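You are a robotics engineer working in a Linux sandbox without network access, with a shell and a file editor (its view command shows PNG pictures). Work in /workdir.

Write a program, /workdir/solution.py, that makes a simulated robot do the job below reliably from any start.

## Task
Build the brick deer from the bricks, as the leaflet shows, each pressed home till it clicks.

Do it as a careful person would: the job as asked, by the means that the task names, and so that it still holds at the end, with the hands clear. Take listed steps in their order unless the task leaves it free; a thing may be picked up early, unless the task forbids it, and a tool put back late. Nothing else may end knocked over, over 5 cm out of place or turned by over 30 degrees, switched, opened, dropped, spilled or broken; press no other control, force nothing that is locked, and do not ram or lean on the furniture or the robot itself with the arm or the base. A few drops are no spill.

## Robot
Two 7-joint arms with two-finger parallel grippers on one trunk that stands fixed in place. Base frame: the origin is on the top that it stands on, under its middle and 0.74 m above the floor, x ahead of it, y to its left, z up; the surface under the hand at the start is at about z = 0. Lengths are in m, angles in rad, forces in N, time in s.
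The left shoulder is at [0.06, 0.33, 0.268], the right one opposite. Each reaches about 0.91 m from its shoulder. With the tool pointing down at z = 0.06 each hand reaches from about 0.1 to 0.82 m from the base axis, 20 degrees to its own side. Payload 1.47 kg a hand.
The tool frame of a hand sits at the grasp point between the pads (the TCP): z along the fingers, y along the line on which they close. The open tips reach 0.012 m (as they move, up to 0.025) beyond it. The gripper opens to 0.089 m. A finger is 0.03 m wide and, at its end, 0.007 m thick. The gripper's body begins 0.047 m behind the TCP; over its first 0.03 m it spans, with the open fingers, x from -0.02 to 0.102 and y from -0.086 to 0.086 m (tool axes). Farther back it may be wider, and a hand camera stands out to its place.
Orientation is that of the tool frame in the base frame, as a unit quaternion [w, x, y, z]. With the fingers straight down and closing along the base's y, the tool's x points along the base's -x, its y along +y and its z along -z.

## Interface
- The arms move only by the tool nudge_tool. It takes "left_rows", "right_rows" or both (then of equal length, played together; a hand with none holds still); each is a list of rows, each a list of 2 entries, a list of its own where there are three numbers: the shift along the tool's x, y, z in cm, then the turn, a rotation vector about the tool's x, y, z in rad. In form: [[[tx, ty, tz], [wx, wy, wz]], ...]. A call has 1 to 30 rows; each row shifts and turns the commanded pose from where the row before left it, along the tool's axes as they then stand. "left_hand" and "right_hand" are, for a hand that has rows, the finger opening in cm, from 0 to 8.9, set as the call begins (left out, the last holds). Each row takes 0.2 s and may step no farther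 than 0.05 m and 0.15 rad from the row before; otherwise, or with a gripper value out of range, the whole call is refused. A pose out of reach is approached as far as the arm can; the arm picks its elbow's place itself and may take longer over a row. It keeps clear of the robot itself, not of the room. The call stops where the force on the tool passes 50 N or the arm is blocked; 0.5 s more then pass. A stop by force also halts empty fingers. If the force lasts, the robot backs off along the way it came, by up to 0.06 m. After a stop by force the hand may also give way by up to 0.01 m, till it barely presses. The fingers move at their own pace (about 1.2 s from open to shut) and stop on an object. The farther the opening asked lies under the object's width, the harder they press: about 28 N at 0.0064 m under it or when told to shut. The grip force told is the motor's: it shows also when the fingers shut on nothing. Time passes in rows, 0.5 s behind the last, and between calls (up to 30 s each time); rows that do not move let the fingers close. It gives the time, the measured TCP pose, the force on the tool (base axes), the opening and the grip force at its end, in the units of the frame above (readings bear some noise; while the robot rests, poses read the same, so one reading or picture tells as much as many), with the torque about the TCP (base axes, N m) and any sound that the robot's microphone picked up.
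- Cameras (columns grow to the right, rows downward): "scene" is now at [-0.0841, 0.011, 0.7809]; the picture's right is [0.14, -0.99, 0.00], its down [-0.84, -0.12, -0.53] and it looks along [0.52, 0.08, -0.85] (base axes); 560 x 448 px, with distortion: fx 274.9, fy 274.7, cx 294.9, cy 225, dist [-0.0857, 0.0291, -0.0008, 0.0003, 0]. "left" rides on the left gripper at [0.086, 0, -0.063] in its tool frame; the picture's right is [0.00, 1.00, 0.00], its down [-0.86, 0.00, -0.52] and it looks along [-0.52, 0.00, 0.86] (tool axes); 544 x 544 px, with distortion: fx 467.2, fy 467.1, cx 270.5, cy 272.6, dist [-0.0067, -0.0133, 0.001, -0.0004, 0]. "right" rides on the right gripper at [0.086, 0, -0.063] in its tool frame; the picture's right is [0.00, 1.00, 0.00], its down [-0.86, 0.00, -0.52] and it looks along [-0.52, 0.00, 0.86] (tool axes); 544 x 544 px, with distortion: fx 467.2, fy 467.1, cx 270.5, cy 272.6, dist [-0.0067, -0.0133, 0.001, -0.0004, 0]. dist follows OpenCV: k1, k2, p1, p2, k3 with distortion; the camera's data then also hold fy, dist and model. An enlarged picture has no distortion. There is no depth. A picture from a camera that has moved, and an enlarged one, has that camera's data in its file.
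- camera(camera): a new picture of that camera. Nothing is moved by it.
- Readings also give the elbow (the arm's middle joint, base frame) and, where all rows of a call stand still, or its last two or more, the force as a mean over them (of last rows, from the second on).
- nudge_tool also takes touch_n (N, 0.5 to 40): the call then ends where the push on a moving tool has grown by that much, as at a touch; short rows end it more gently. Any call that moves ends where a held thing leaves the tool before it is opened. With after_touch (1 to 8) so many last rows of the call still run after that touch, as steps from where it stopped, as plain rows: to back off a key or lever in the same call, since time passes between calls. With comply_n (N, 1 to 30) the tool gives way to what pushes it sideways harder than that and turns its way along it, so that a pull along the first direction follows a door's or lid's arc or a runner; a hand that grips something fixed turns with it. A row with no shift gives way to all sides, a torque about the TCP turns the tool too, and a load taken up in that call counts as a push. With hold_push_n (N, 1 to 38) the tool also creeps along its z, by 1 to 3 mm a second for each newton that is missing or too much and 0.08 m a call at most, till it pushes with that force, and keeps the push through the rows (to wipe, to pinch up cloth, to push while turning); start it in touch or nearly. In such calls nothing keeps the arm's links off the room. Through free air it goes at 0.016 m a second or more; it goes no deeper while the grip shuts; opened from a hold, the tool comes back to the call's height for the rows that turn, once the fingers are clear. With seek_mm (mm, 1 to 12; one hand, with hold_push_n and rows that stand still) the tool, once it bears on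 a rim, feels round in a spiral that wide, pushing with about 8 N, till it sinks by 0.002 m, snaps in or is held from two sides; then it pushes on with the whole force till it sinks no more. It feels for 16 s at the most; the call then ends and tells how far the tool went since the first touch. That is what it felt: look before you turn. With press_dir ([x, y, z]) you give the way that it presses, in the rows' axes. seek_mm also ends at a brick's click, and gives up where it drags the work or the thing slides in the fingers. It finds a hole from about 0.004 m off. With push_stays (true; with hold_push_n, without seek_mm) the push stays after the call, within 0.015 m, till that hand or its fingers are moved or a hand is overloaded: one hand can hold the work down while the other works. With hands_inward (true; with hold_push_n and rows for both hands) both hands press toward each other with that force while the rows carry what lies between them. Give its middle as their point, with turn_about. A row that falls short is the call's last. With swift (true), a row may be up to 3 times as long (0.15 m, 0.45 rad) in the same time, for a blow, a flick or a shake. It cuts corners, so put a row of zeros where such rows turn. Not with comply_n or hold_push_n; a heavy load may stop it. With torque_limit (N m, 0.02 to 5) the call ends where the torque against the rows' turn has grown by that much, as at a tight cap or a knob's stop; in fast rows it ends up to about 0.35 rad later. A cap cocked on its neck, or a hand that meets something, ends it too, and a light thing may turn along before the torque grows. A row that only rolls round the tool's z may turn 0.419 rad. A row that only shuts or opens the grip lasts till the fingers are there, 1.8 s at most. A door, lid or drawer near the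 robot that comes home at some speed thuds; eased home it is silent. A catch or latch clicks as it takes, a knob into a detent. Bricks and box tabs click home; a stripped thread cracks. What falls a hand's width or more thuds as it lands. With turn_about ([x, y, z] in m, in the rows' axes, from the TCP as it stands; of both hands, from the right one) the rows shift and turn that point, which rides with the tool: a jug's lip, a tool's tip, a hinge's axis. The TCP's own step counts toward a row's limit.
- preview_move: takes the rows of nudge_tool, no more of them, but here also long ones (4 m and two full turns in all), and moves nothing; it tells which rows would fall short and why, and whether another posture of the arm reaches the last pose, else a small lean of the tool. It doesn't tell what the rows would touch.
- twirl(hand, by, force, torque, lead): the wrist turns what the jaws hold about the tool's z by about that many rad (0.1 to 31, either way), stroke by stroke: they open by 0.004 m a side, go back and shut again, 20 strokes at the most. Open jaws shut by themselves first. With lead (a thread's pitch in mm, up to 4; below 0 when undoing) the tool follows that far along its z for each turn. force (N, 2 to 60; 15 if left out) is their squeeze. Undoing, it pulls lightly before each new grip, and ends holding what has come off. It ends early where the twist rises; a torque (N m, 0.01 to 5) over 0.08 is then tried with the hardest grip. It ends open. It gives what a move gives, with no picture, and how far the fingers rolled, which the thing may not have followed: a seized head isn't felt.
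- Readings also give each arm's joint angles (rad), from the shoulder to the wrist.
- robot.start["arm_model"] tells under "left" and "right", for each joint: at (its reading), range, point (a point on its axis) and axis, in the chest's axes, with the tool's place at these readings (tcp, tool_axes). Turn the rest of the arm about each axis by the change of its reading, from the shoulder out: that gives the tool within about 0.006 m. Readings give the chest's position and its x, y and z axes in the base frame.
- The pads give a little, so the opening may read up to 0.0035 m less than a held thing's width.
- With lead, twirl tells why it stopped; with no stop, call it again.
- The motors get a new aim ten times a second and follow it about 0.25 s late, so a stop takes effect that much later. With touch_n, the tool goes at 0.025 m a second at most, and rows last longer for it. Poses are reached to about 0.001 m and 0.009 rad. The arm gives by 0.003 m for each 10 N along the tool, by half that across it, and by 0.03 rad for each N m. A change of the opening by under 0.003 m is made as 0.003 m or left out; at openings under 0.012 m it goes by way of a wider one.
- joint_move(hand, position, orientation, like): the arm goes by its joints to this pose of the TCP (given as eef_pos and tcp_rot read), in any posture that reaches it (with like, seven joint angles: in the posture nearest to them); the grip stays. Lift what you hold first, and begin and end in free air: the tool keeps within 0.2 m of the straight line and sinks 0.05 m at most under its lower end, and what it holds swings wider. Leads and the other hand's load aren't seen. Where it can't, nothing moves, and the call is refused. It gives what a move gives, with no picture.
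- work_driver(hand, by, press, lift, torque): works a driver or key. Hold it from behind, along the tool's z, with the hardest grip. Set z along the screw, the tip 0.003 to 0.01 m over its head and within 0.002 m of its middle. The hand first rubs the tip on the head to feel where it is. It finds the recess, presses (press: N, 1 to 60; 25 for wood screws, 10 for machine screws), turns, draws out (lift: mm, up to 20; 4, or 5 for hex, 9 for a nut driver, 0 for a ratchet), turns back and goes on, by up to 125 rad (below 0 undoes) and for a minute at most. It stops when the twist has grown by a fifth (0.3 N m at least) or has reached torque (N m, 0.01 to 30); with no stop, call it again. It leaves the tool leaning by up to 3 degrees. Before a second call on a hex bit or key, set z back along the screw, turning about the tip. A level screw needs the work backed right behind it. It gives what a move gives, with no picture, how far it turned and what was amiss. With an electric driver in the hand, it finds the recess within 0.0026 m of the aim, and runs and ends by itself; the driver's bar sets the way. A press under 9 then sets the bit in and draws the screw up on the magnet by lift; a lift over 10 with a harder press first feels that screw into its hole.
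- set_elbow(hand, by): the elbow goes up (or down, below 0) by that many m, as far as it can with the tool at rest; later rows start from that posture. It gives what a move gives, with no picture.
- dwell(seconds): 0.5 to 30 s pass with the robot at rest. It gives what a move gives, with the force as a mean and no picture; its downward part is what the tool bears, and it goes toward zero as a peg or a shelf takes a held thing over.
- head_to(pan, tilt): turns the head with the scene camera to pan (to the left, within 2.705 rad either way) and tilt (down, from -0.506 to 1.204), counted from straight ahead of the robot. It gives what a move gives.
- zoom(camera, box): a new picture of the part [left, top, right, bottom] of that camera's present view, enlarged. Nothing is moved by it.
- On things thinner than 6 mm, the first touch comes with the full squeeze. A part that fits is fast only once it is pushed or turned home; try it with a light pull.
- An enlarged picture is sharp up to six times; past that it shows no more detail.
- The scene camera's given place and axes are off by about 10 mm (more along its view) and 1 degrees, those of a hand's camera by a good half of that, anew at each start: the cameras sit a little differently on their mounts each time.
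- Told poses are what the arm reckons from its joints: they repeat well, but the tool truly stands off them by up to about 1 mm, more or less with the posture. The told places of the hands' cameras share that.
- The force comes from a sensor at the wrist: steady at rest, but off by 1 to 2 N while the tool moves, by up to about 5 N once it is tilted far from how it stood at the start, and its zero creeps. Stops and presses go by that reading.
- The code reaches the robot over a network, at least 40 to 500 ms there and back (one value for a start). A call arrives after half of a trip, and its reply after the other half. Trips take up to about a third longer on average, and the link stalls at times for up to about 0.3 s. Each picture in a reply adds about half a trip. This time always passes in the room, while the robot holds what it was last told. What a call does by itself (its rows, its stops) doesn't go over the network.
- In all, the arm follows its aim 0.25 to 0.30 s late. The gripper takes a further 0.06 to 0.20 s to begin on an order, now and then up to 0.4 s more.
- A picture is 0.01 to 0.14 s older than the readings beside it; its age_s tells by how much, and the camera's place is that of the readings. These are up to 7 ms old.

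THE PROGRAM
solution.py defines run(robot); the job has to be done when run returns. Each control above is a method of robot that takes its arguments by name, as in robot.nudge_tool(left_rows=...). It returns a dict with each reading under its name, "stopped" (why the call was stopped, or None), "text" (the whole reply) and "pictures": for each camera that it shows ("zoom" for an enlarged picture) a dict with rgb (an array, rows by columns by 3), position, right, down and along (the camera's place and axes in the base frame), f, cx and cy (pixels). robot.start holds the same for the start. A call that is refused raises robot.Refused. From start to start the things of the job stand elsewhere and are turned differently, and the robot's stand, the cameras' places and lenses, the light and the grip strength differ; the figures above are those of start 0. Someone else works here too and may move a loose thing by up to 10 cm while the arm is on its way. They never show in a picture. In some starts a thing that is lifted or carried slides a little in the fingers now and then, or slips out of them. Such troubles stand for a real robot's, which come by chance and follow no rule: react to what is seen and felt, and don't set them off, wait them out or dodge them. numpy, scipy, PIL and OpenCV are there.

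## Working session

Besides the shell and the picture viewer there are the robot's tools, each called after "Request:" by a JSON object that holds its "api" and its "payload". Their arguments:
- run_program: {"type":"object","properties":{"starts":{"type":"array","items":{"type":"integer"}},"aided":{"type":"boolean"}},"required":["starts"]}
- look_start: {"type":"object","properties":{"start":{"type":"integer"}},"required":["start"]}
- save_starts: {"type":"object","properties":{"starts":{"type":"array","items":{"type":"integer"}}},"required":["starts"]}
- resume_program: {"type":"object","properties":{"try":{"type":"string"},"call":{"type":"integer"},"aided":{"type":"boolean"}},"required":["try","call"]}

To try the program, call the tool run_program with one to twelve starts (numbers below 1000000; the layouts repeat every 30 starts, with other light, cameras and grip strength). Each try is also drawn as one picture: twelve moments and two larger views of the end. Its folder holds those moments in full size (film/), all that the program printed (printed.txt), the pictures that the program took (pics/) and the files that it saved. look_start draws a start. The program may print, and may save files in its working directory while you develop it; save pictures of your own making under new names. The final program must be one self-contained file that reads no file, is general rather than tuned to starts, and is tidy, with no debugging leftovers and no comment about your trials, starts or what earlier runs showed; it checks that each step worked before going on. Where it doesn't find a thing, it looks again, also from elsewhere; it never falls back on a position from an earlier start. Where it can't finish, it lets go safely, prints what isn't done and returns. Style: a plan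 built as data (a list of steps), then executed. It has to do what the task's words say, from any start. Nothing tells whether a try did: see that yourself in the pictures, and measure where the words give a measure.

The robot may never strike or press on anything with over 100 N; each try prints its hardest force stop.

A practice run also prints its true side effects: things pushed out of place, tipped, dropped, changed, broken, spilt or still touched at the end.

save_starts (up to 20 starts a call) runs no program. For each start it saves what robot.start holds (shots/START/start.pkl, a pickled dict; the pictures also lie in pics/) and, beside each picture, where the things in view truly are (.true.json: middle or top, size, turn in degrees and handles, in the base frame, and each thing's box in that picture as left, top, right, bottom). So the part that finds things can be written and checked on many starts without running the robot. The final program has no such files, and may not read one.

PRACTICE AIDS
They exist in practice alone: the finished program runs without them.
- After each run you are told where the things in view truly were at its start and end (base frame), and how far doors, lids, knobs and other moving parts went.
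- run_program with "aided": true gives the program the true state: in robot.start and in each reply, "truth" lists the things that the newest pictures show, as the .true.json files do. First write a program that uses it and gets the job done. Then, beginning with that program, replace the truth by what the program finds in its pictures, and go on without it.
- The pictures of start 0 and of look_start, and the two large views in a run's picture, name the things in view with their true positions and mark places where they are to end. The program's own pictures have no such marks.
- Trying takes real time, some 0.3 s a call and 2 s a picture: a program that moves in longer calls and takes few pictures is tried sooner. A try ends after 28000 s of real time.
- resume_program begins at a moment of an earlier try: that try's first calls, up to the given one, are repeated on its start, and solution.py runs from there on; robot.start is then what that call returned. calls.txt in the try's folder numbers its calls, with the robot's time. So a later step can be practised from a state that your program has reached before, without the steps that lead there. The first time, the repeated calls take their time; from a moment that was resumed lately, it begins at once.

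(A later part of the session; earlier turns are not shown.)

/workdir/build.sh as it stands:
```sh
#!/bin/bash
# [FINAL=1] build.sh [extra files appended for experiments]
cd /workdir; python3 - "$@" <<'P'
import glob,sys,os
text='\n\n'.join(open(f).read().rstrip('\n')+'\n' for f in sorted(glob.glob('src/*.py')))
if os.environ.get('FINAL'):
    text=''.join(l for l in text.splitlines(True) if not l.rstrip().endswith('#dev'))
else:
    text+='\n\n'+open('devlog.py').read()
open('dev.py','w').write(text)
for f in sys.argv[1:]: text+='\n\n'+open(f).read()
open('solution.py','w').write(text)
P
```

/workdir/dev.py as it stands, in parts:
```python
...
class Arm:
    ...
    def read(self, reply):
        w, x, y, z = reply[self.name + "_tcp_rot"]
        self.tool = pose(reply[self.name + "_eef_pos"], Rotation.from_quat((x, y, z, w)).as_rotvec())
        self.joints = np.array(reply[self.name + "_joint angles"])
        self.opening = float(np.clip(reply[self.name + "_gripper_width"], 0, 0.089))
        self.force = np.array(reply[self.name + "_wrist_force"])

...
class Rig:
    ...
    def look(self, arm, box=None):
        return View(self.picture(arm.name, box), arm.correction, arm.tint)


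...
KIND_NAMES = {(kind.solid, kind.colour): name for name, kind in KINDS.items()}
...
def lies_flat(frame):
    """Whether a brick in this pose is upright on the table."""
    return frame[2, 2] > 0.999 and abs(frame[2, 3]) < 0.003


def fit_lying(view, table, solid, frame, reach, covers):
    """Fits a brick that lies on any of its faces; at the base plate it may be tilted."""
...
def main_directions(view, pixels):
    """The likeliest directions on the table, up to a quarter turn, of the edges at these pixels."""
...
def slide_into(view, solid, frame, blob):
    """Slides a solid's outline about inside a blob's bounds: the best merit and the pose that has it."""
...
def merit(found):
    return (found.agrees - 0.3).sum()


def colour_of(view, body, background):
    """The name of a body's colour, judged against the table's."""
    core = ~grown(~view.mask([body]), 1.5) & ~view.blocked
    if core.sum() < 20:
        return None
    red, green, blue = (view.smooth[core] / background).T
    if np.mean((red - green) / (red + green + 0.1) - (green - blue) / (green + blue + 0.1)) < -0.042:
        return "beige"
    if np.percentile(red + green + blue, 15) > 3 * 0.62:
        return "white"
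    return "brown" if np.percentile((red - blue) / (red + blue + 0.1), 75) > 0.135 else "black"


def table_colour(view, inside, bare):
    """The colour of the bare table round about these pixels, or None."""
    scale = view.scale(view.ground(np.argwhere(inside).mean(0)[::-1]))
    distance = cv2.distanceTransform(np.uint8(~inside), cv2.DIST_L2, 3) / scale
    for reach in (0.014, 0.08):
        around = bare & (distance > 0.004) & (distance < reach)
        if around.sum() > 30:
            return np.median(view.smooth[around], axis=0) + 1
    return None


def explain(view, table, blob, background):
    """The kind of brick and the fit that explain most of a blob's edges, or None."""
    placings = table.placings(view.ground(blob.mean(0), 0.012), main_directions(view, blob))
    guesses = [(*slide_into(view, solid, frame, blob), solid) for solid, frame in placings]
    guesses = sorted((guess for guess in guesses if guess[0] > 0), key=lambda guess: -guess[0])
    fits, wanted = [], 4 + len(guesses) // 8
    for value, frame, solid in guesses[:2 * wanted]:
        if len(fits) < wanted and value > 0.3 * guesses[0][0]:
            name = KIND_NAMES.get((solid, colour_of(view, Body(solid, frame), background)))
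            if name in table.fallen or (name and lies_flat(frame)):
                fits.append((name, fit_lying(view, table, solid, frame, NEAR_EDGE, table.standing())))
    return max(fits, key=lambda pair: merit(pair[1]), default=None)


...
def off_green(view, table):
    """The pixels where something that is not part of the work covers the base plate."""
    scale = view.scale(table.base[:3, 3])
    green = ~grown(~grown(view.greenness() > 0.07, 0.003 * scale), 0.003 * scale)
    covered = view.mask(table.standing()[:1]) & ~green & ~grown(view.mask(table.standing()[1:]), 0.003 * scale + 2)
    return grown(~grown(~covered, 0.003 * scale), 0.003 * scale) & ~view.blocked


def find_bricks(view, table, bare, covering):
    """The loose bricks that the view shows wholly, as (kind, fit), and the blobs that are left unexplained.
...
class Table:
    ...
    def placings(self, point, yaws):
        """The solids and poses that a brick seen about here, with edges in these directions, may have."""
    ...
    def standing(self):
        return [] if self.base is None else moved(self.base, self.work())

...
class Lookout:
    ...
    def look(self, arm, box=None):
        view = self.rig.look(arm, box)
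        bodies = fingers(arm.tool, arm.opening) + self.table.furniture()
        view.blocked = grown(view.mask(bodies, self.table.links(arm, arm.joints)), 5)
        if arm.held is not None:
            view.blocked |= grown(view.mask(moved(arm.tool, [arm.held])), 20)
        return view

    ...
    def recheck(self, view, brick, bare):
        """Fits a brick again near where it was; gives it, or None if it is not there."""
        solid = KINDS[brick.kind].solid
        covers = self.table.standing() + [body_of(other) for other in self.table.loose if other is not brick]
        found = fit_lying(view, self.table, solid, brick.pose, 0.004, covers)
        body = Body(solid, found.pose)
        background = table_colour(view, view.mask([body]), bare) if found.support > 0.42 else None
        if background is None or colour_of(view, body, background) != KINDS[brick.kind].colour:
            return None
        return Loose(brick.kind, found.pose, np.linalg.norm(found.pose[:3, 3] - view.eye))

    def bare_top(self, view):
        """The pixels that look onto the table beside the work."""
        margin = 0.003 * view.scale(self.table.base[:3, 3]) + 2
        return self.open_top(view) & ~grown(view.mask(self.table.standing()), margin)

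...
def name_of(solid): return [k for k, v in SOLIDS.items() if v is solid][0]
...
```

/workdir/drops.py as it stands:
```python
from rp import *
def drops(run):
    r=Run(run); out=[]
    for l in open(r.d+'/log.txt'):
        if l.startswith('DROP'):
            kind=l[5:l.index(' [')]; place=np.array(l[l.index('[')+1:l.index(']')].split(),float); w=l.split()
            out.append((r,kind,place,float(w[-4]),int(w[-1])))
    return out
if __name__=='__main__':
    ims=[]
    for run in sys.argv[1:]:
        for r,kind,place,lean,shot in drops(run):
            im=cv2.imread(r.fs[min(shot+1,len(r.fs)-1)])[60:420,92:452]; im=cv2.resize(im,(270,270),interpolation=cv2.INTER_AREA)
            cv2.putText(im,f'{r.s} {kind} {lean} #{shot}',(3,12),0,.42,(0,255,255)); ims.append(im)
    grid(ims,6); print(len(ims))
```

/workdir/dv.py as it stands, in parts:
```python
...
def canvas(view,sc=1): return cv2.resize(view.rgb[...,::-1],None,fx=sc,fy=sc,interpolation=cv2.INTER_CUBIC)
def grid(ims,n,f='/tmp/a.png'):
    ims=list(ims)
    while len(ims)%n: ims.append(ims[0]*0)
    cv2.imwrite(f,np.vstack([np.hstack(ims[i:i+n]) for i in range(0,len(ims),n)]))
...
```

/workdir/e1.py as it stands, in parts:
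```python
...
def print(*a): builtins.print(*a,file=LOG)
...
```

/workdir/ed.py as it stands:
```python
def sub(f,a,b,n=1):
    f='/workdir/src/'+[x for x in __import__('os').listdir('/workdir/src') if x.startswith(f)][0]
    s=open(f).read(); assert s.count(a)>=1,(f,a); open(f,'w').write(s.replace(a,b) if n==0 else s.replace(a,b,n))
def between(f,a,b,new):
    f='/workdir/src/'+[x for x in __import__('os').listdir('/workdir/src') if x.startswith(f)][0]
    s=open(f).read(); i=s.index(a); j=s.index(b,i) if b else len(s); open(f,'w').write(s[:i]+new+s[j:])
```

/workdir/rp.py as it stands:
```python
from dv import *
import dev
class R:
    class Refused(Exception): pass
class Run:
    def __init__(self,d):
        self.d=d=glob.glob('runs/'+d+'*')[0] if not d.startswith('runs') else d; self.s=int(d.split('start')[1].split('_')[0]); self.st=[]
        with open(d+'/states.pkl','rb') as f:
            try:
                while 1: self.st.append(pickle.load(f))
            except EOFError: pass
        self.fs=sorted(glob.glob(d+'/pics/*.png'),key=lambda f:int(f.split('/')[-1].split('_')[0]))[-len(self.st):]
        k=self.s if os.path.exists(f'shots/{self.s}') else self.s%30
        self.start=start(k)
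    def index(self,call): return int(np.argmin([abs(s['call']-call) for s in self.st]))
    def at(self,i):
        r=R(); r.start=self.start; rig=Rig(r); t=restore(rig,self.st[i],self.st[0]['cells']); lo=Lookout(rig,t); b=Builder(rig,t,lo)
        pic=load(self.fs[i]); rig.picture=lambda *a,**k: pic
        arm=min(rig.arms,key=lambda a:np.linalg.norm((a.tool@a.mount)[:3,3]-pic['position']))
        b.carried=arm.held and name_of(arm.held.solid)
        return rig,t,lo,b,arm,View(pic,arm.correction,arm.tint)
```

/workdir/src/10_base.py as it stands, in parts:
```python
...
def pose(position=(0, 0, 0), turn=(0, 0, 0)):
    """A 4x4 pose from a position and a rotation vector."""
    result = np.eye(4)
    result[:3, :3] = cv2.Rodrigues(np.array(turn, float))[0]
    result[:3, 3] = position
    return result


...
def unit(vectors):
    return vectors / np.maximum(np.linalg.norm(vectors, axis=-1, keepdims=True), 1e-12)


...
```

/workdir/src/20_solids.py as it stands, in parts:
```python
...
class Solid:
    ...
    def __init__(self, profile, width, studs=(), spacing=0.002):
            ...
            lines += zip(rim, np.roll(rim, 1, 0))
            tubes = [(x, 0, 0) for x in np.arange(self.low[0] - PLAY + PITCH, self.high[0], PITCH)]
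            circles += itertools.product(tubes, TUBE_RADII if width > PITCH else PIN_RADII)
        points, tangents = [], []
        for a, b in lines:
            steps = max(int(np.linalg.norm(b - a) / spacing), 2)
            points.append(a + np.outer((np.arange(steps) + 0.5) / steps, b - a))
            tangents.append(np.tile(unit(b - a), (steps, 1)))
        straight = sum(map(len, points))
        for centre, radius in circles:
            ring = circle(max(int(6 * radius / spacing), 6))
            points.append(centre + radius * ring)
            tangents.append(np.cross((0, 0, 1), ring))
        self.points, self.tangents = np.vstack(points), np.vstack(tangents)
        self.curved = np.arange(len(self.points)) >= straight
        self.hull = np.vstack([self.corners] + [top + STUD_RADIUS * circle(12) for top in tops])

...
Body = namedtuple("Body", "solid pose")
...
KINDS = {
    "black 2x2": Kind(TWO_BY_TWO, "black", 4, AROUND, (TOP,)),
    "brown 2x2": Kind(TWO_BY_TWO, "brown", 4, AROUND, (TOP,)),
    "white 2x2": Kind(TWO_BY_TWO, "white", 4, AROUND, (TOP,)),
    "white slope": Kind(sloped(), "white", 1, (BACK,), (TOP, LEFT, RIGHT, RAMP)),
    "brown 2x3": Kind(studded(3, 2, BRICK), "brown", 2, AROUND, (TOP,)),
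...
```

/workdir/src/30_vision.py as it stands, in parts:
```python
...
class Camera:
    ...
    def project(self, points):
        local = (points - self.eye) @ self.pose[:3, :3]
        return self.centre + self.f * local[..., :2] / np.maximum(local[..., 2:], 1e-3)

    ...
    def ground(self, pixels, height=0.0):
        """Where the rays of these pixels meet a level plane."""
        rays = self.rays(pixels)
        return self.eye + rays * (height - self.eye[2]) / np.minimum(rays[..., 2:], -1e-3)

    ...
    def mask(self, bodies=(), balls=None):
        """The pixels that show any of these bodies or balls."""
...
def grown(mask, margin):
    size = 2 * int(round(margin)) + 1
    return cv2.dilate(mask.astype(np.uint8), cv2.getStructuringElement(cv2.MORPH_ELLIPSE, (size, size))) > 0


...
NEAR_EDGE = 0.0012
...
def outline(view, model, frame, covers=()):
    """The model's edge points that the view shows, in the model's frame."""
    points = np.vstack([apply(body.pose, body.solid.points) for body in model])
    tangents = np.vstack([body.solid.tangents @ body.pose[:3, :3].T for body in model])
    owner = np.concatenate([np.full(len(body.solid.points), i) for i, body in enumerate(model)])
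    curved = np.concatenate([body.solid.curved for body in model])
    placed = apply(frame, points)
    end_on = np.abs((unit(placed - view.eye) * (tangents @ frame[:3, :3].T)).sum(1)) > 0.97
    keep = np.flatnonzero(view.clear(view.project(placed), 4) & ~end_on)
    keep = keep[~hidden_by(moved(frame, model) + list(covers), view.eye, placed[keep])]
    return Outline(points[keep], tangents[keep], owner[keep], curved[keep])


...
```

View /tmp/a.png

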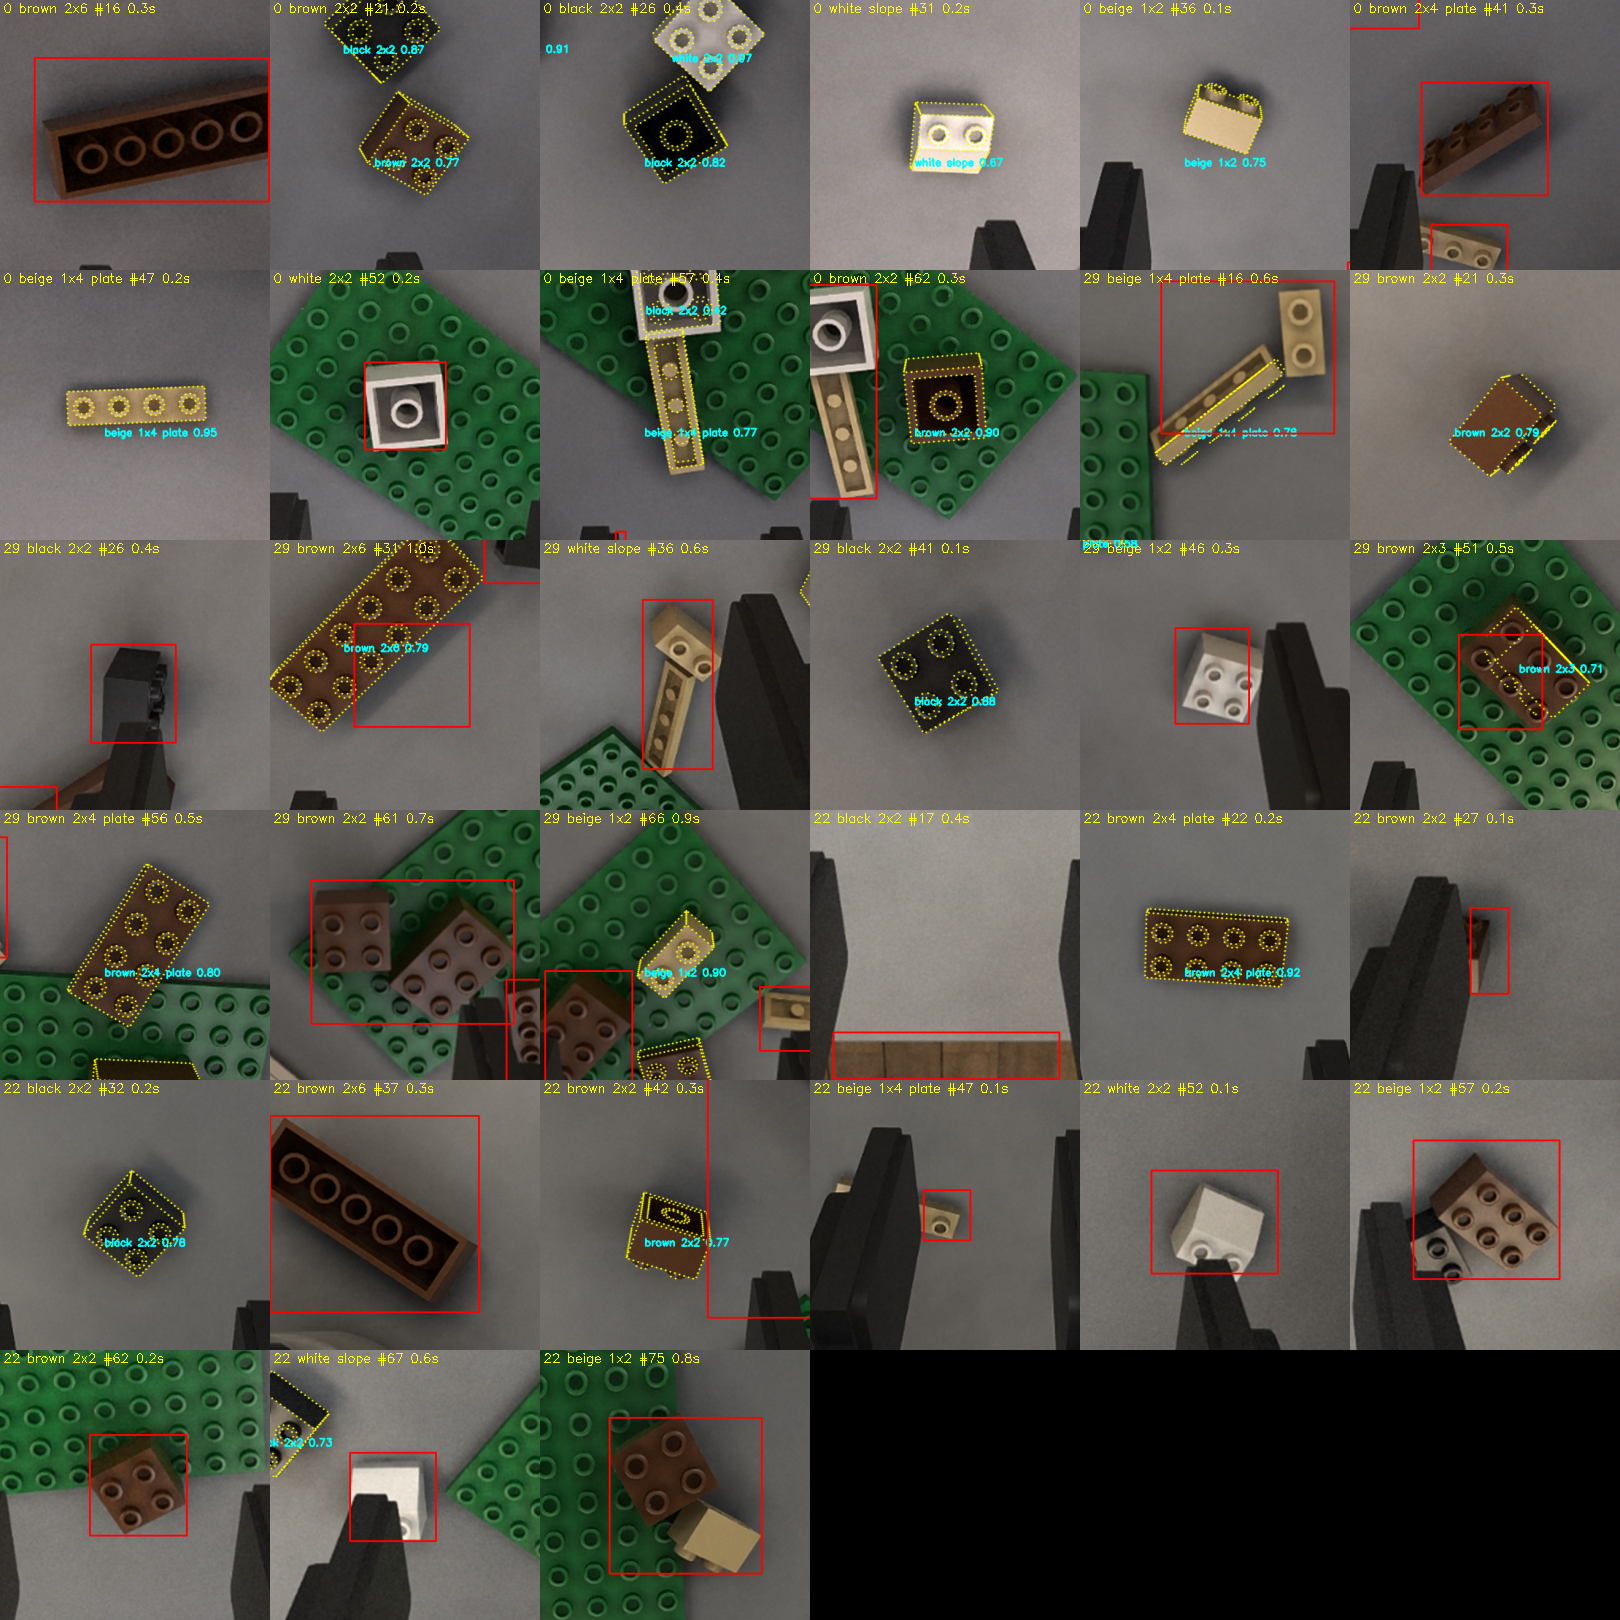

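```bash
cd /workdir && cat > t8.py <<'E'
from drops import *
ims=[]
for spec in sys.argv[1:]:
    s,n,w=map(int,spec.split(','))
    r,kind,place,lean,shot=[d for d in drops(f'runs/025_start{s}') if d[4]==n][0]
    rig,t,lo,b,arm,_=r.at(shot+w); t.fallen={kind}; t.loose=[]; t.built=[]
    v=lo.look(arm); cov=off_green(v,t); bare=lo.bare_top(v)
    import dev
    got=[]; ex=dev.explain
    def spy(view,table,blob,bg):
        got.append((blob,bg)); return ex(view,table,blob,bg)
    dev.explain=spy; find_bricks(v,t,bare,cov); dev.explain=ex
    blob,bg=min(got,key=lambda g:np.linalg.norm(g[0].mean(0)-v.project(place))-len(g[0])**.5)
    yaws=main_directions(v,blob); pl=t.placings(v.ground(blob.mean(0),.012),yaws)
    G=sorted([(*slide_into(v,so,f,blob),so) for so,f in pl],key=lambda g:-g[0])
    print(spec,kind,len(pl),np.degrees(yaws),'inf',sum(g[0]==-np.inf for g in G))
    for val,f,so in G[:4]:
        ft=fit_lying(v,t,so,f,NEAR_EDGE,t.standing()); core=~grown(~v.mask([Body(so,f)]),1.5)
        print('   ',name_of(so),round(val,1),colour_of(v,Body(so,f),bg),np.percentile((v.smooth[core]/bg).mean(1),[15,50,85]).round(2),(-f[2,:3]).round(2),round(f[2,3],3),'fit',round(ft.support,2),round(merit(ft)),(-ft.pose[2,:3]).round(2))
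    im=canvas(v); m=np.zeros(cov.shape,np.uint8); m[blob[:,1],blob[:,0]]=1
    im=cv2.resize(im,None,fx=2,fy=2); cv2.drawContours(im,[c*2 for c in cv2.findContours(m,0,1)[0]],-1,(0,0,255),1)
    x,y=np.clip(blob.mean(0)*2,150,938).astype(int); ims.append(im[y-150:y+150,x-150:x+150])
grid(ims,len(ims))
E
python3 t8.py 0,52,1 29,16,1 29,51,1 22,62,1 22,75,1
```

```text
0,52,1 white 2x2 38 [51.] inf 8
    black 2x2 63.8 black [0.56 1.06 1.79] [-0.  0.  1.] 0.034 fit 0.98 118 [-0. -0.  1.]
    black 2x2 58.8 black [0.55 0.94 1.75] [-0.  0.  1.] 0.023 fit 0.73 61 [-0.   -0.11  0.99]
    black 2x2 56.4 black [0.55 1.04 1.78] [-0.14  0.14  0.98] 0.026 fit 0.67 71 [-0.07  0.15  0.99]
    black 2x2 41.8 beige [0.45 0.86 1.74] [0.98 0.14 0.14] 0.02 fit 0.62 59 [0.99 0.11 0.06]
29,16,1 beige 1x4 plate 50 [36.  4.] inf 4
    beige 1x4 plate 58.0 beige [0.66 1.13 1.3 ] [0.  0.8 0.6] 0.01 fit 0.81 108 [-0.01  0.78  0.62]
    beige 1x4 plate 44.0 beige [0.67 1.21 1.31] [-0.  1. -0.] 0.008 fit 0.59 47 [ 0.    0.99 -0.16]
    beige 1x4 plate 43.1 beige [0.6  1.06 1.3 ] [0.  0.8 0.6] 0.01 fit 0.42 25 [-0.04  0.82  0.57]
    beige 1x4 plate 39.4 beige [0.59 1.22 1.31] [0. 1. 0.] 0.008 fit 0.78 111 [-0.  1.  0.]
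29,51,1 brown 2x3 61 [88.] inf 2
    brown 2x3 66.4 beige [0.28 0.44 0.52] [-0. -0. -1.] 0.011 fit 0.8 133 [-0.    0.01 -1.  ]
    brown 2x3 57.5 brown [0.32 0.45 0.53] [ 0.98  0.01 -0.2 ] 0.023 fit 0.71 74 [ 0.99 -0.02 -0.17]
    brown 2x3 47.7 beige [0.28 0.44 0.52] [-0.01  0.98 -0.2 ] 0.016 fit 0.51 26 [-0.05  0.98 -0.18]
    brown 2x3 45.6 brown [0.29 0.44 0.52] [ 0.01  0.2  -0.98] 0.003 fit 0.61 65 [ 0.04  0.22 -0.97]
22,62,1 brown 2x2 38 [76.] inf 8
    black 2x2 35.7 beige [0.26 0.43 0.52] [-0. -0. -1.] 0.011 fit 0.72 85 [ 0.01 -0.   -1.  ]
    black 2x2 27.1 beige [0.26 0.42 0.51] [-0. -0. -1.] -0.0 fit 0.46 26 [ 0.  0. -1.]
    beige 1x2 16.4 brown [0.31 0.46 0.55] [-0. -0. -1.] 0.0 fit 0.46 18 [ 0. -0. -1.]
    white slope 16.0 beige [0.26 0.4  0.5 ] [-0. -0. -1.] -0.0 fit 0.42 16 [ 0.  0. -1.]
22,75,1 beige 1x2 122 [18. 77.] inf 4
    brown 2x3 34.9 beige [0.35 0.44 0.61] [-0. -0. -1.] -0.0 fit 0.39 18 [ 0. -0. -1.]
    black 2x2 34.4 brown [0.34 0.41 0.51] [-0. -0. -1.] 0.0 fit 0.5 28 [-0.  0. -1.]
    beige 1x2 32.6 beige [0.61 1.42 1.44] [-0.  1. -0.] 0.008 fit 0.77 61 [-0.01  1.   -0.07]
    beige 1x2 30.1 beige [0.54 1.41 1.44] [-0.  1. -0.] 0.018 fit 0.55 35 [-0.01  1.   -0.01]
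```

View /tmp/a.png

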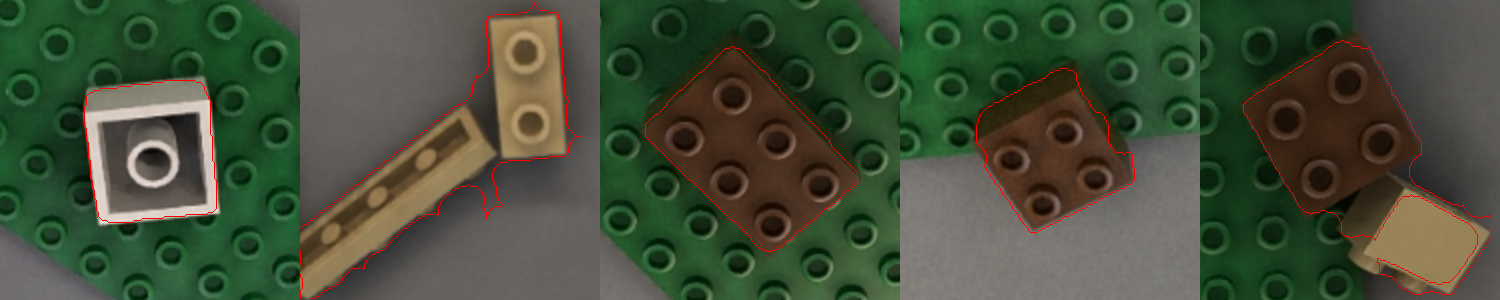

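```bash
cd /workdir && python3 - <<'E'
from ed import *
sub('20','''        straight = sum(map(len, points))
''','''        outer = sum(map(len, points[:len(pairs)]))
''')
sub('20','self.curved = np.arange(len(self.points)) >= straight','self.detail = np.arange(len(self.points)) >= outer')
sub('30','curved','detail',0)
sub('30','''    end_on = np.abs((unit(placed - view.eye) * (tangents @ frame[:3, :3].T)).sum(1)) > 0.97
''','''    rays = unit(placed - view.eye) @ frame[:3, :3]
    end_on = np.abs((rays * tangents).sum(1)) > 0.97
    end_on |= detail & (np.abs((rays * np.array([body.pose[:3, 2] for body in model])[owner]).sum(1)) < 0.25)
''')
between('55','def colour_of(','def table_colour','''def colour_name(colours):
    red, green, blue = colours.T
    if np.mean((red - green) / (red + green + 0.1) - (green - blue) / (green + blue + 0.1)) < -0.042:
        return "beige"
    if np.percentile(red + green + blue, 15) > 3 * 0.62:
        return "white"
    return "brown" if np.percentile((red - blue) / (red + blue + 0.1), 75) > 0.135 else "black"


def colours_of(view, body, background):
    """The colours that a brick may have, judged against the table's; a fallen one may show shaded parts."""
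    colours = view.smooth[~grown(~view.mask([body]), 1.5) & ~view.blocked] / background
    if len(colours) < 20:
        return []
    lit = colours[colours.sum(1) >= np.percentile(colours.sum(1), 65)]
    return [colour_name(colours)] if lies_flat(body.pose) else [colour_name(lit), colour_name(colours)]


''')
between('55','            name = KIND_NAMES.get(','    return max(fits','''            names = [KIND_NAMES.get((solid, colour)) for colour in colours_of(view, Body(solid, frame), background)]
            for name in [name for name in names if name in table.fallen or (name and lies_flat(frame))][:1]:
                fits.append((name, fit_lying(view, table, solid, frame, NEAR_EDGE, table.standing())))
''')
sub('65','colour_of(view, body, background) != KINDS[brick.kind].colour','KINDS[brick.kind].colour not in colours_of(view, body, background)')
s=open('t7.py').read().replace("t.fallen={kind}","fallen.add(kind); t.fallen=set(fallen)"); open('t7.py','w').write(s)
E
./build.sh; python3 t7.py 0 runs/025_start{0,29,22}
```

```text
(no output)
```

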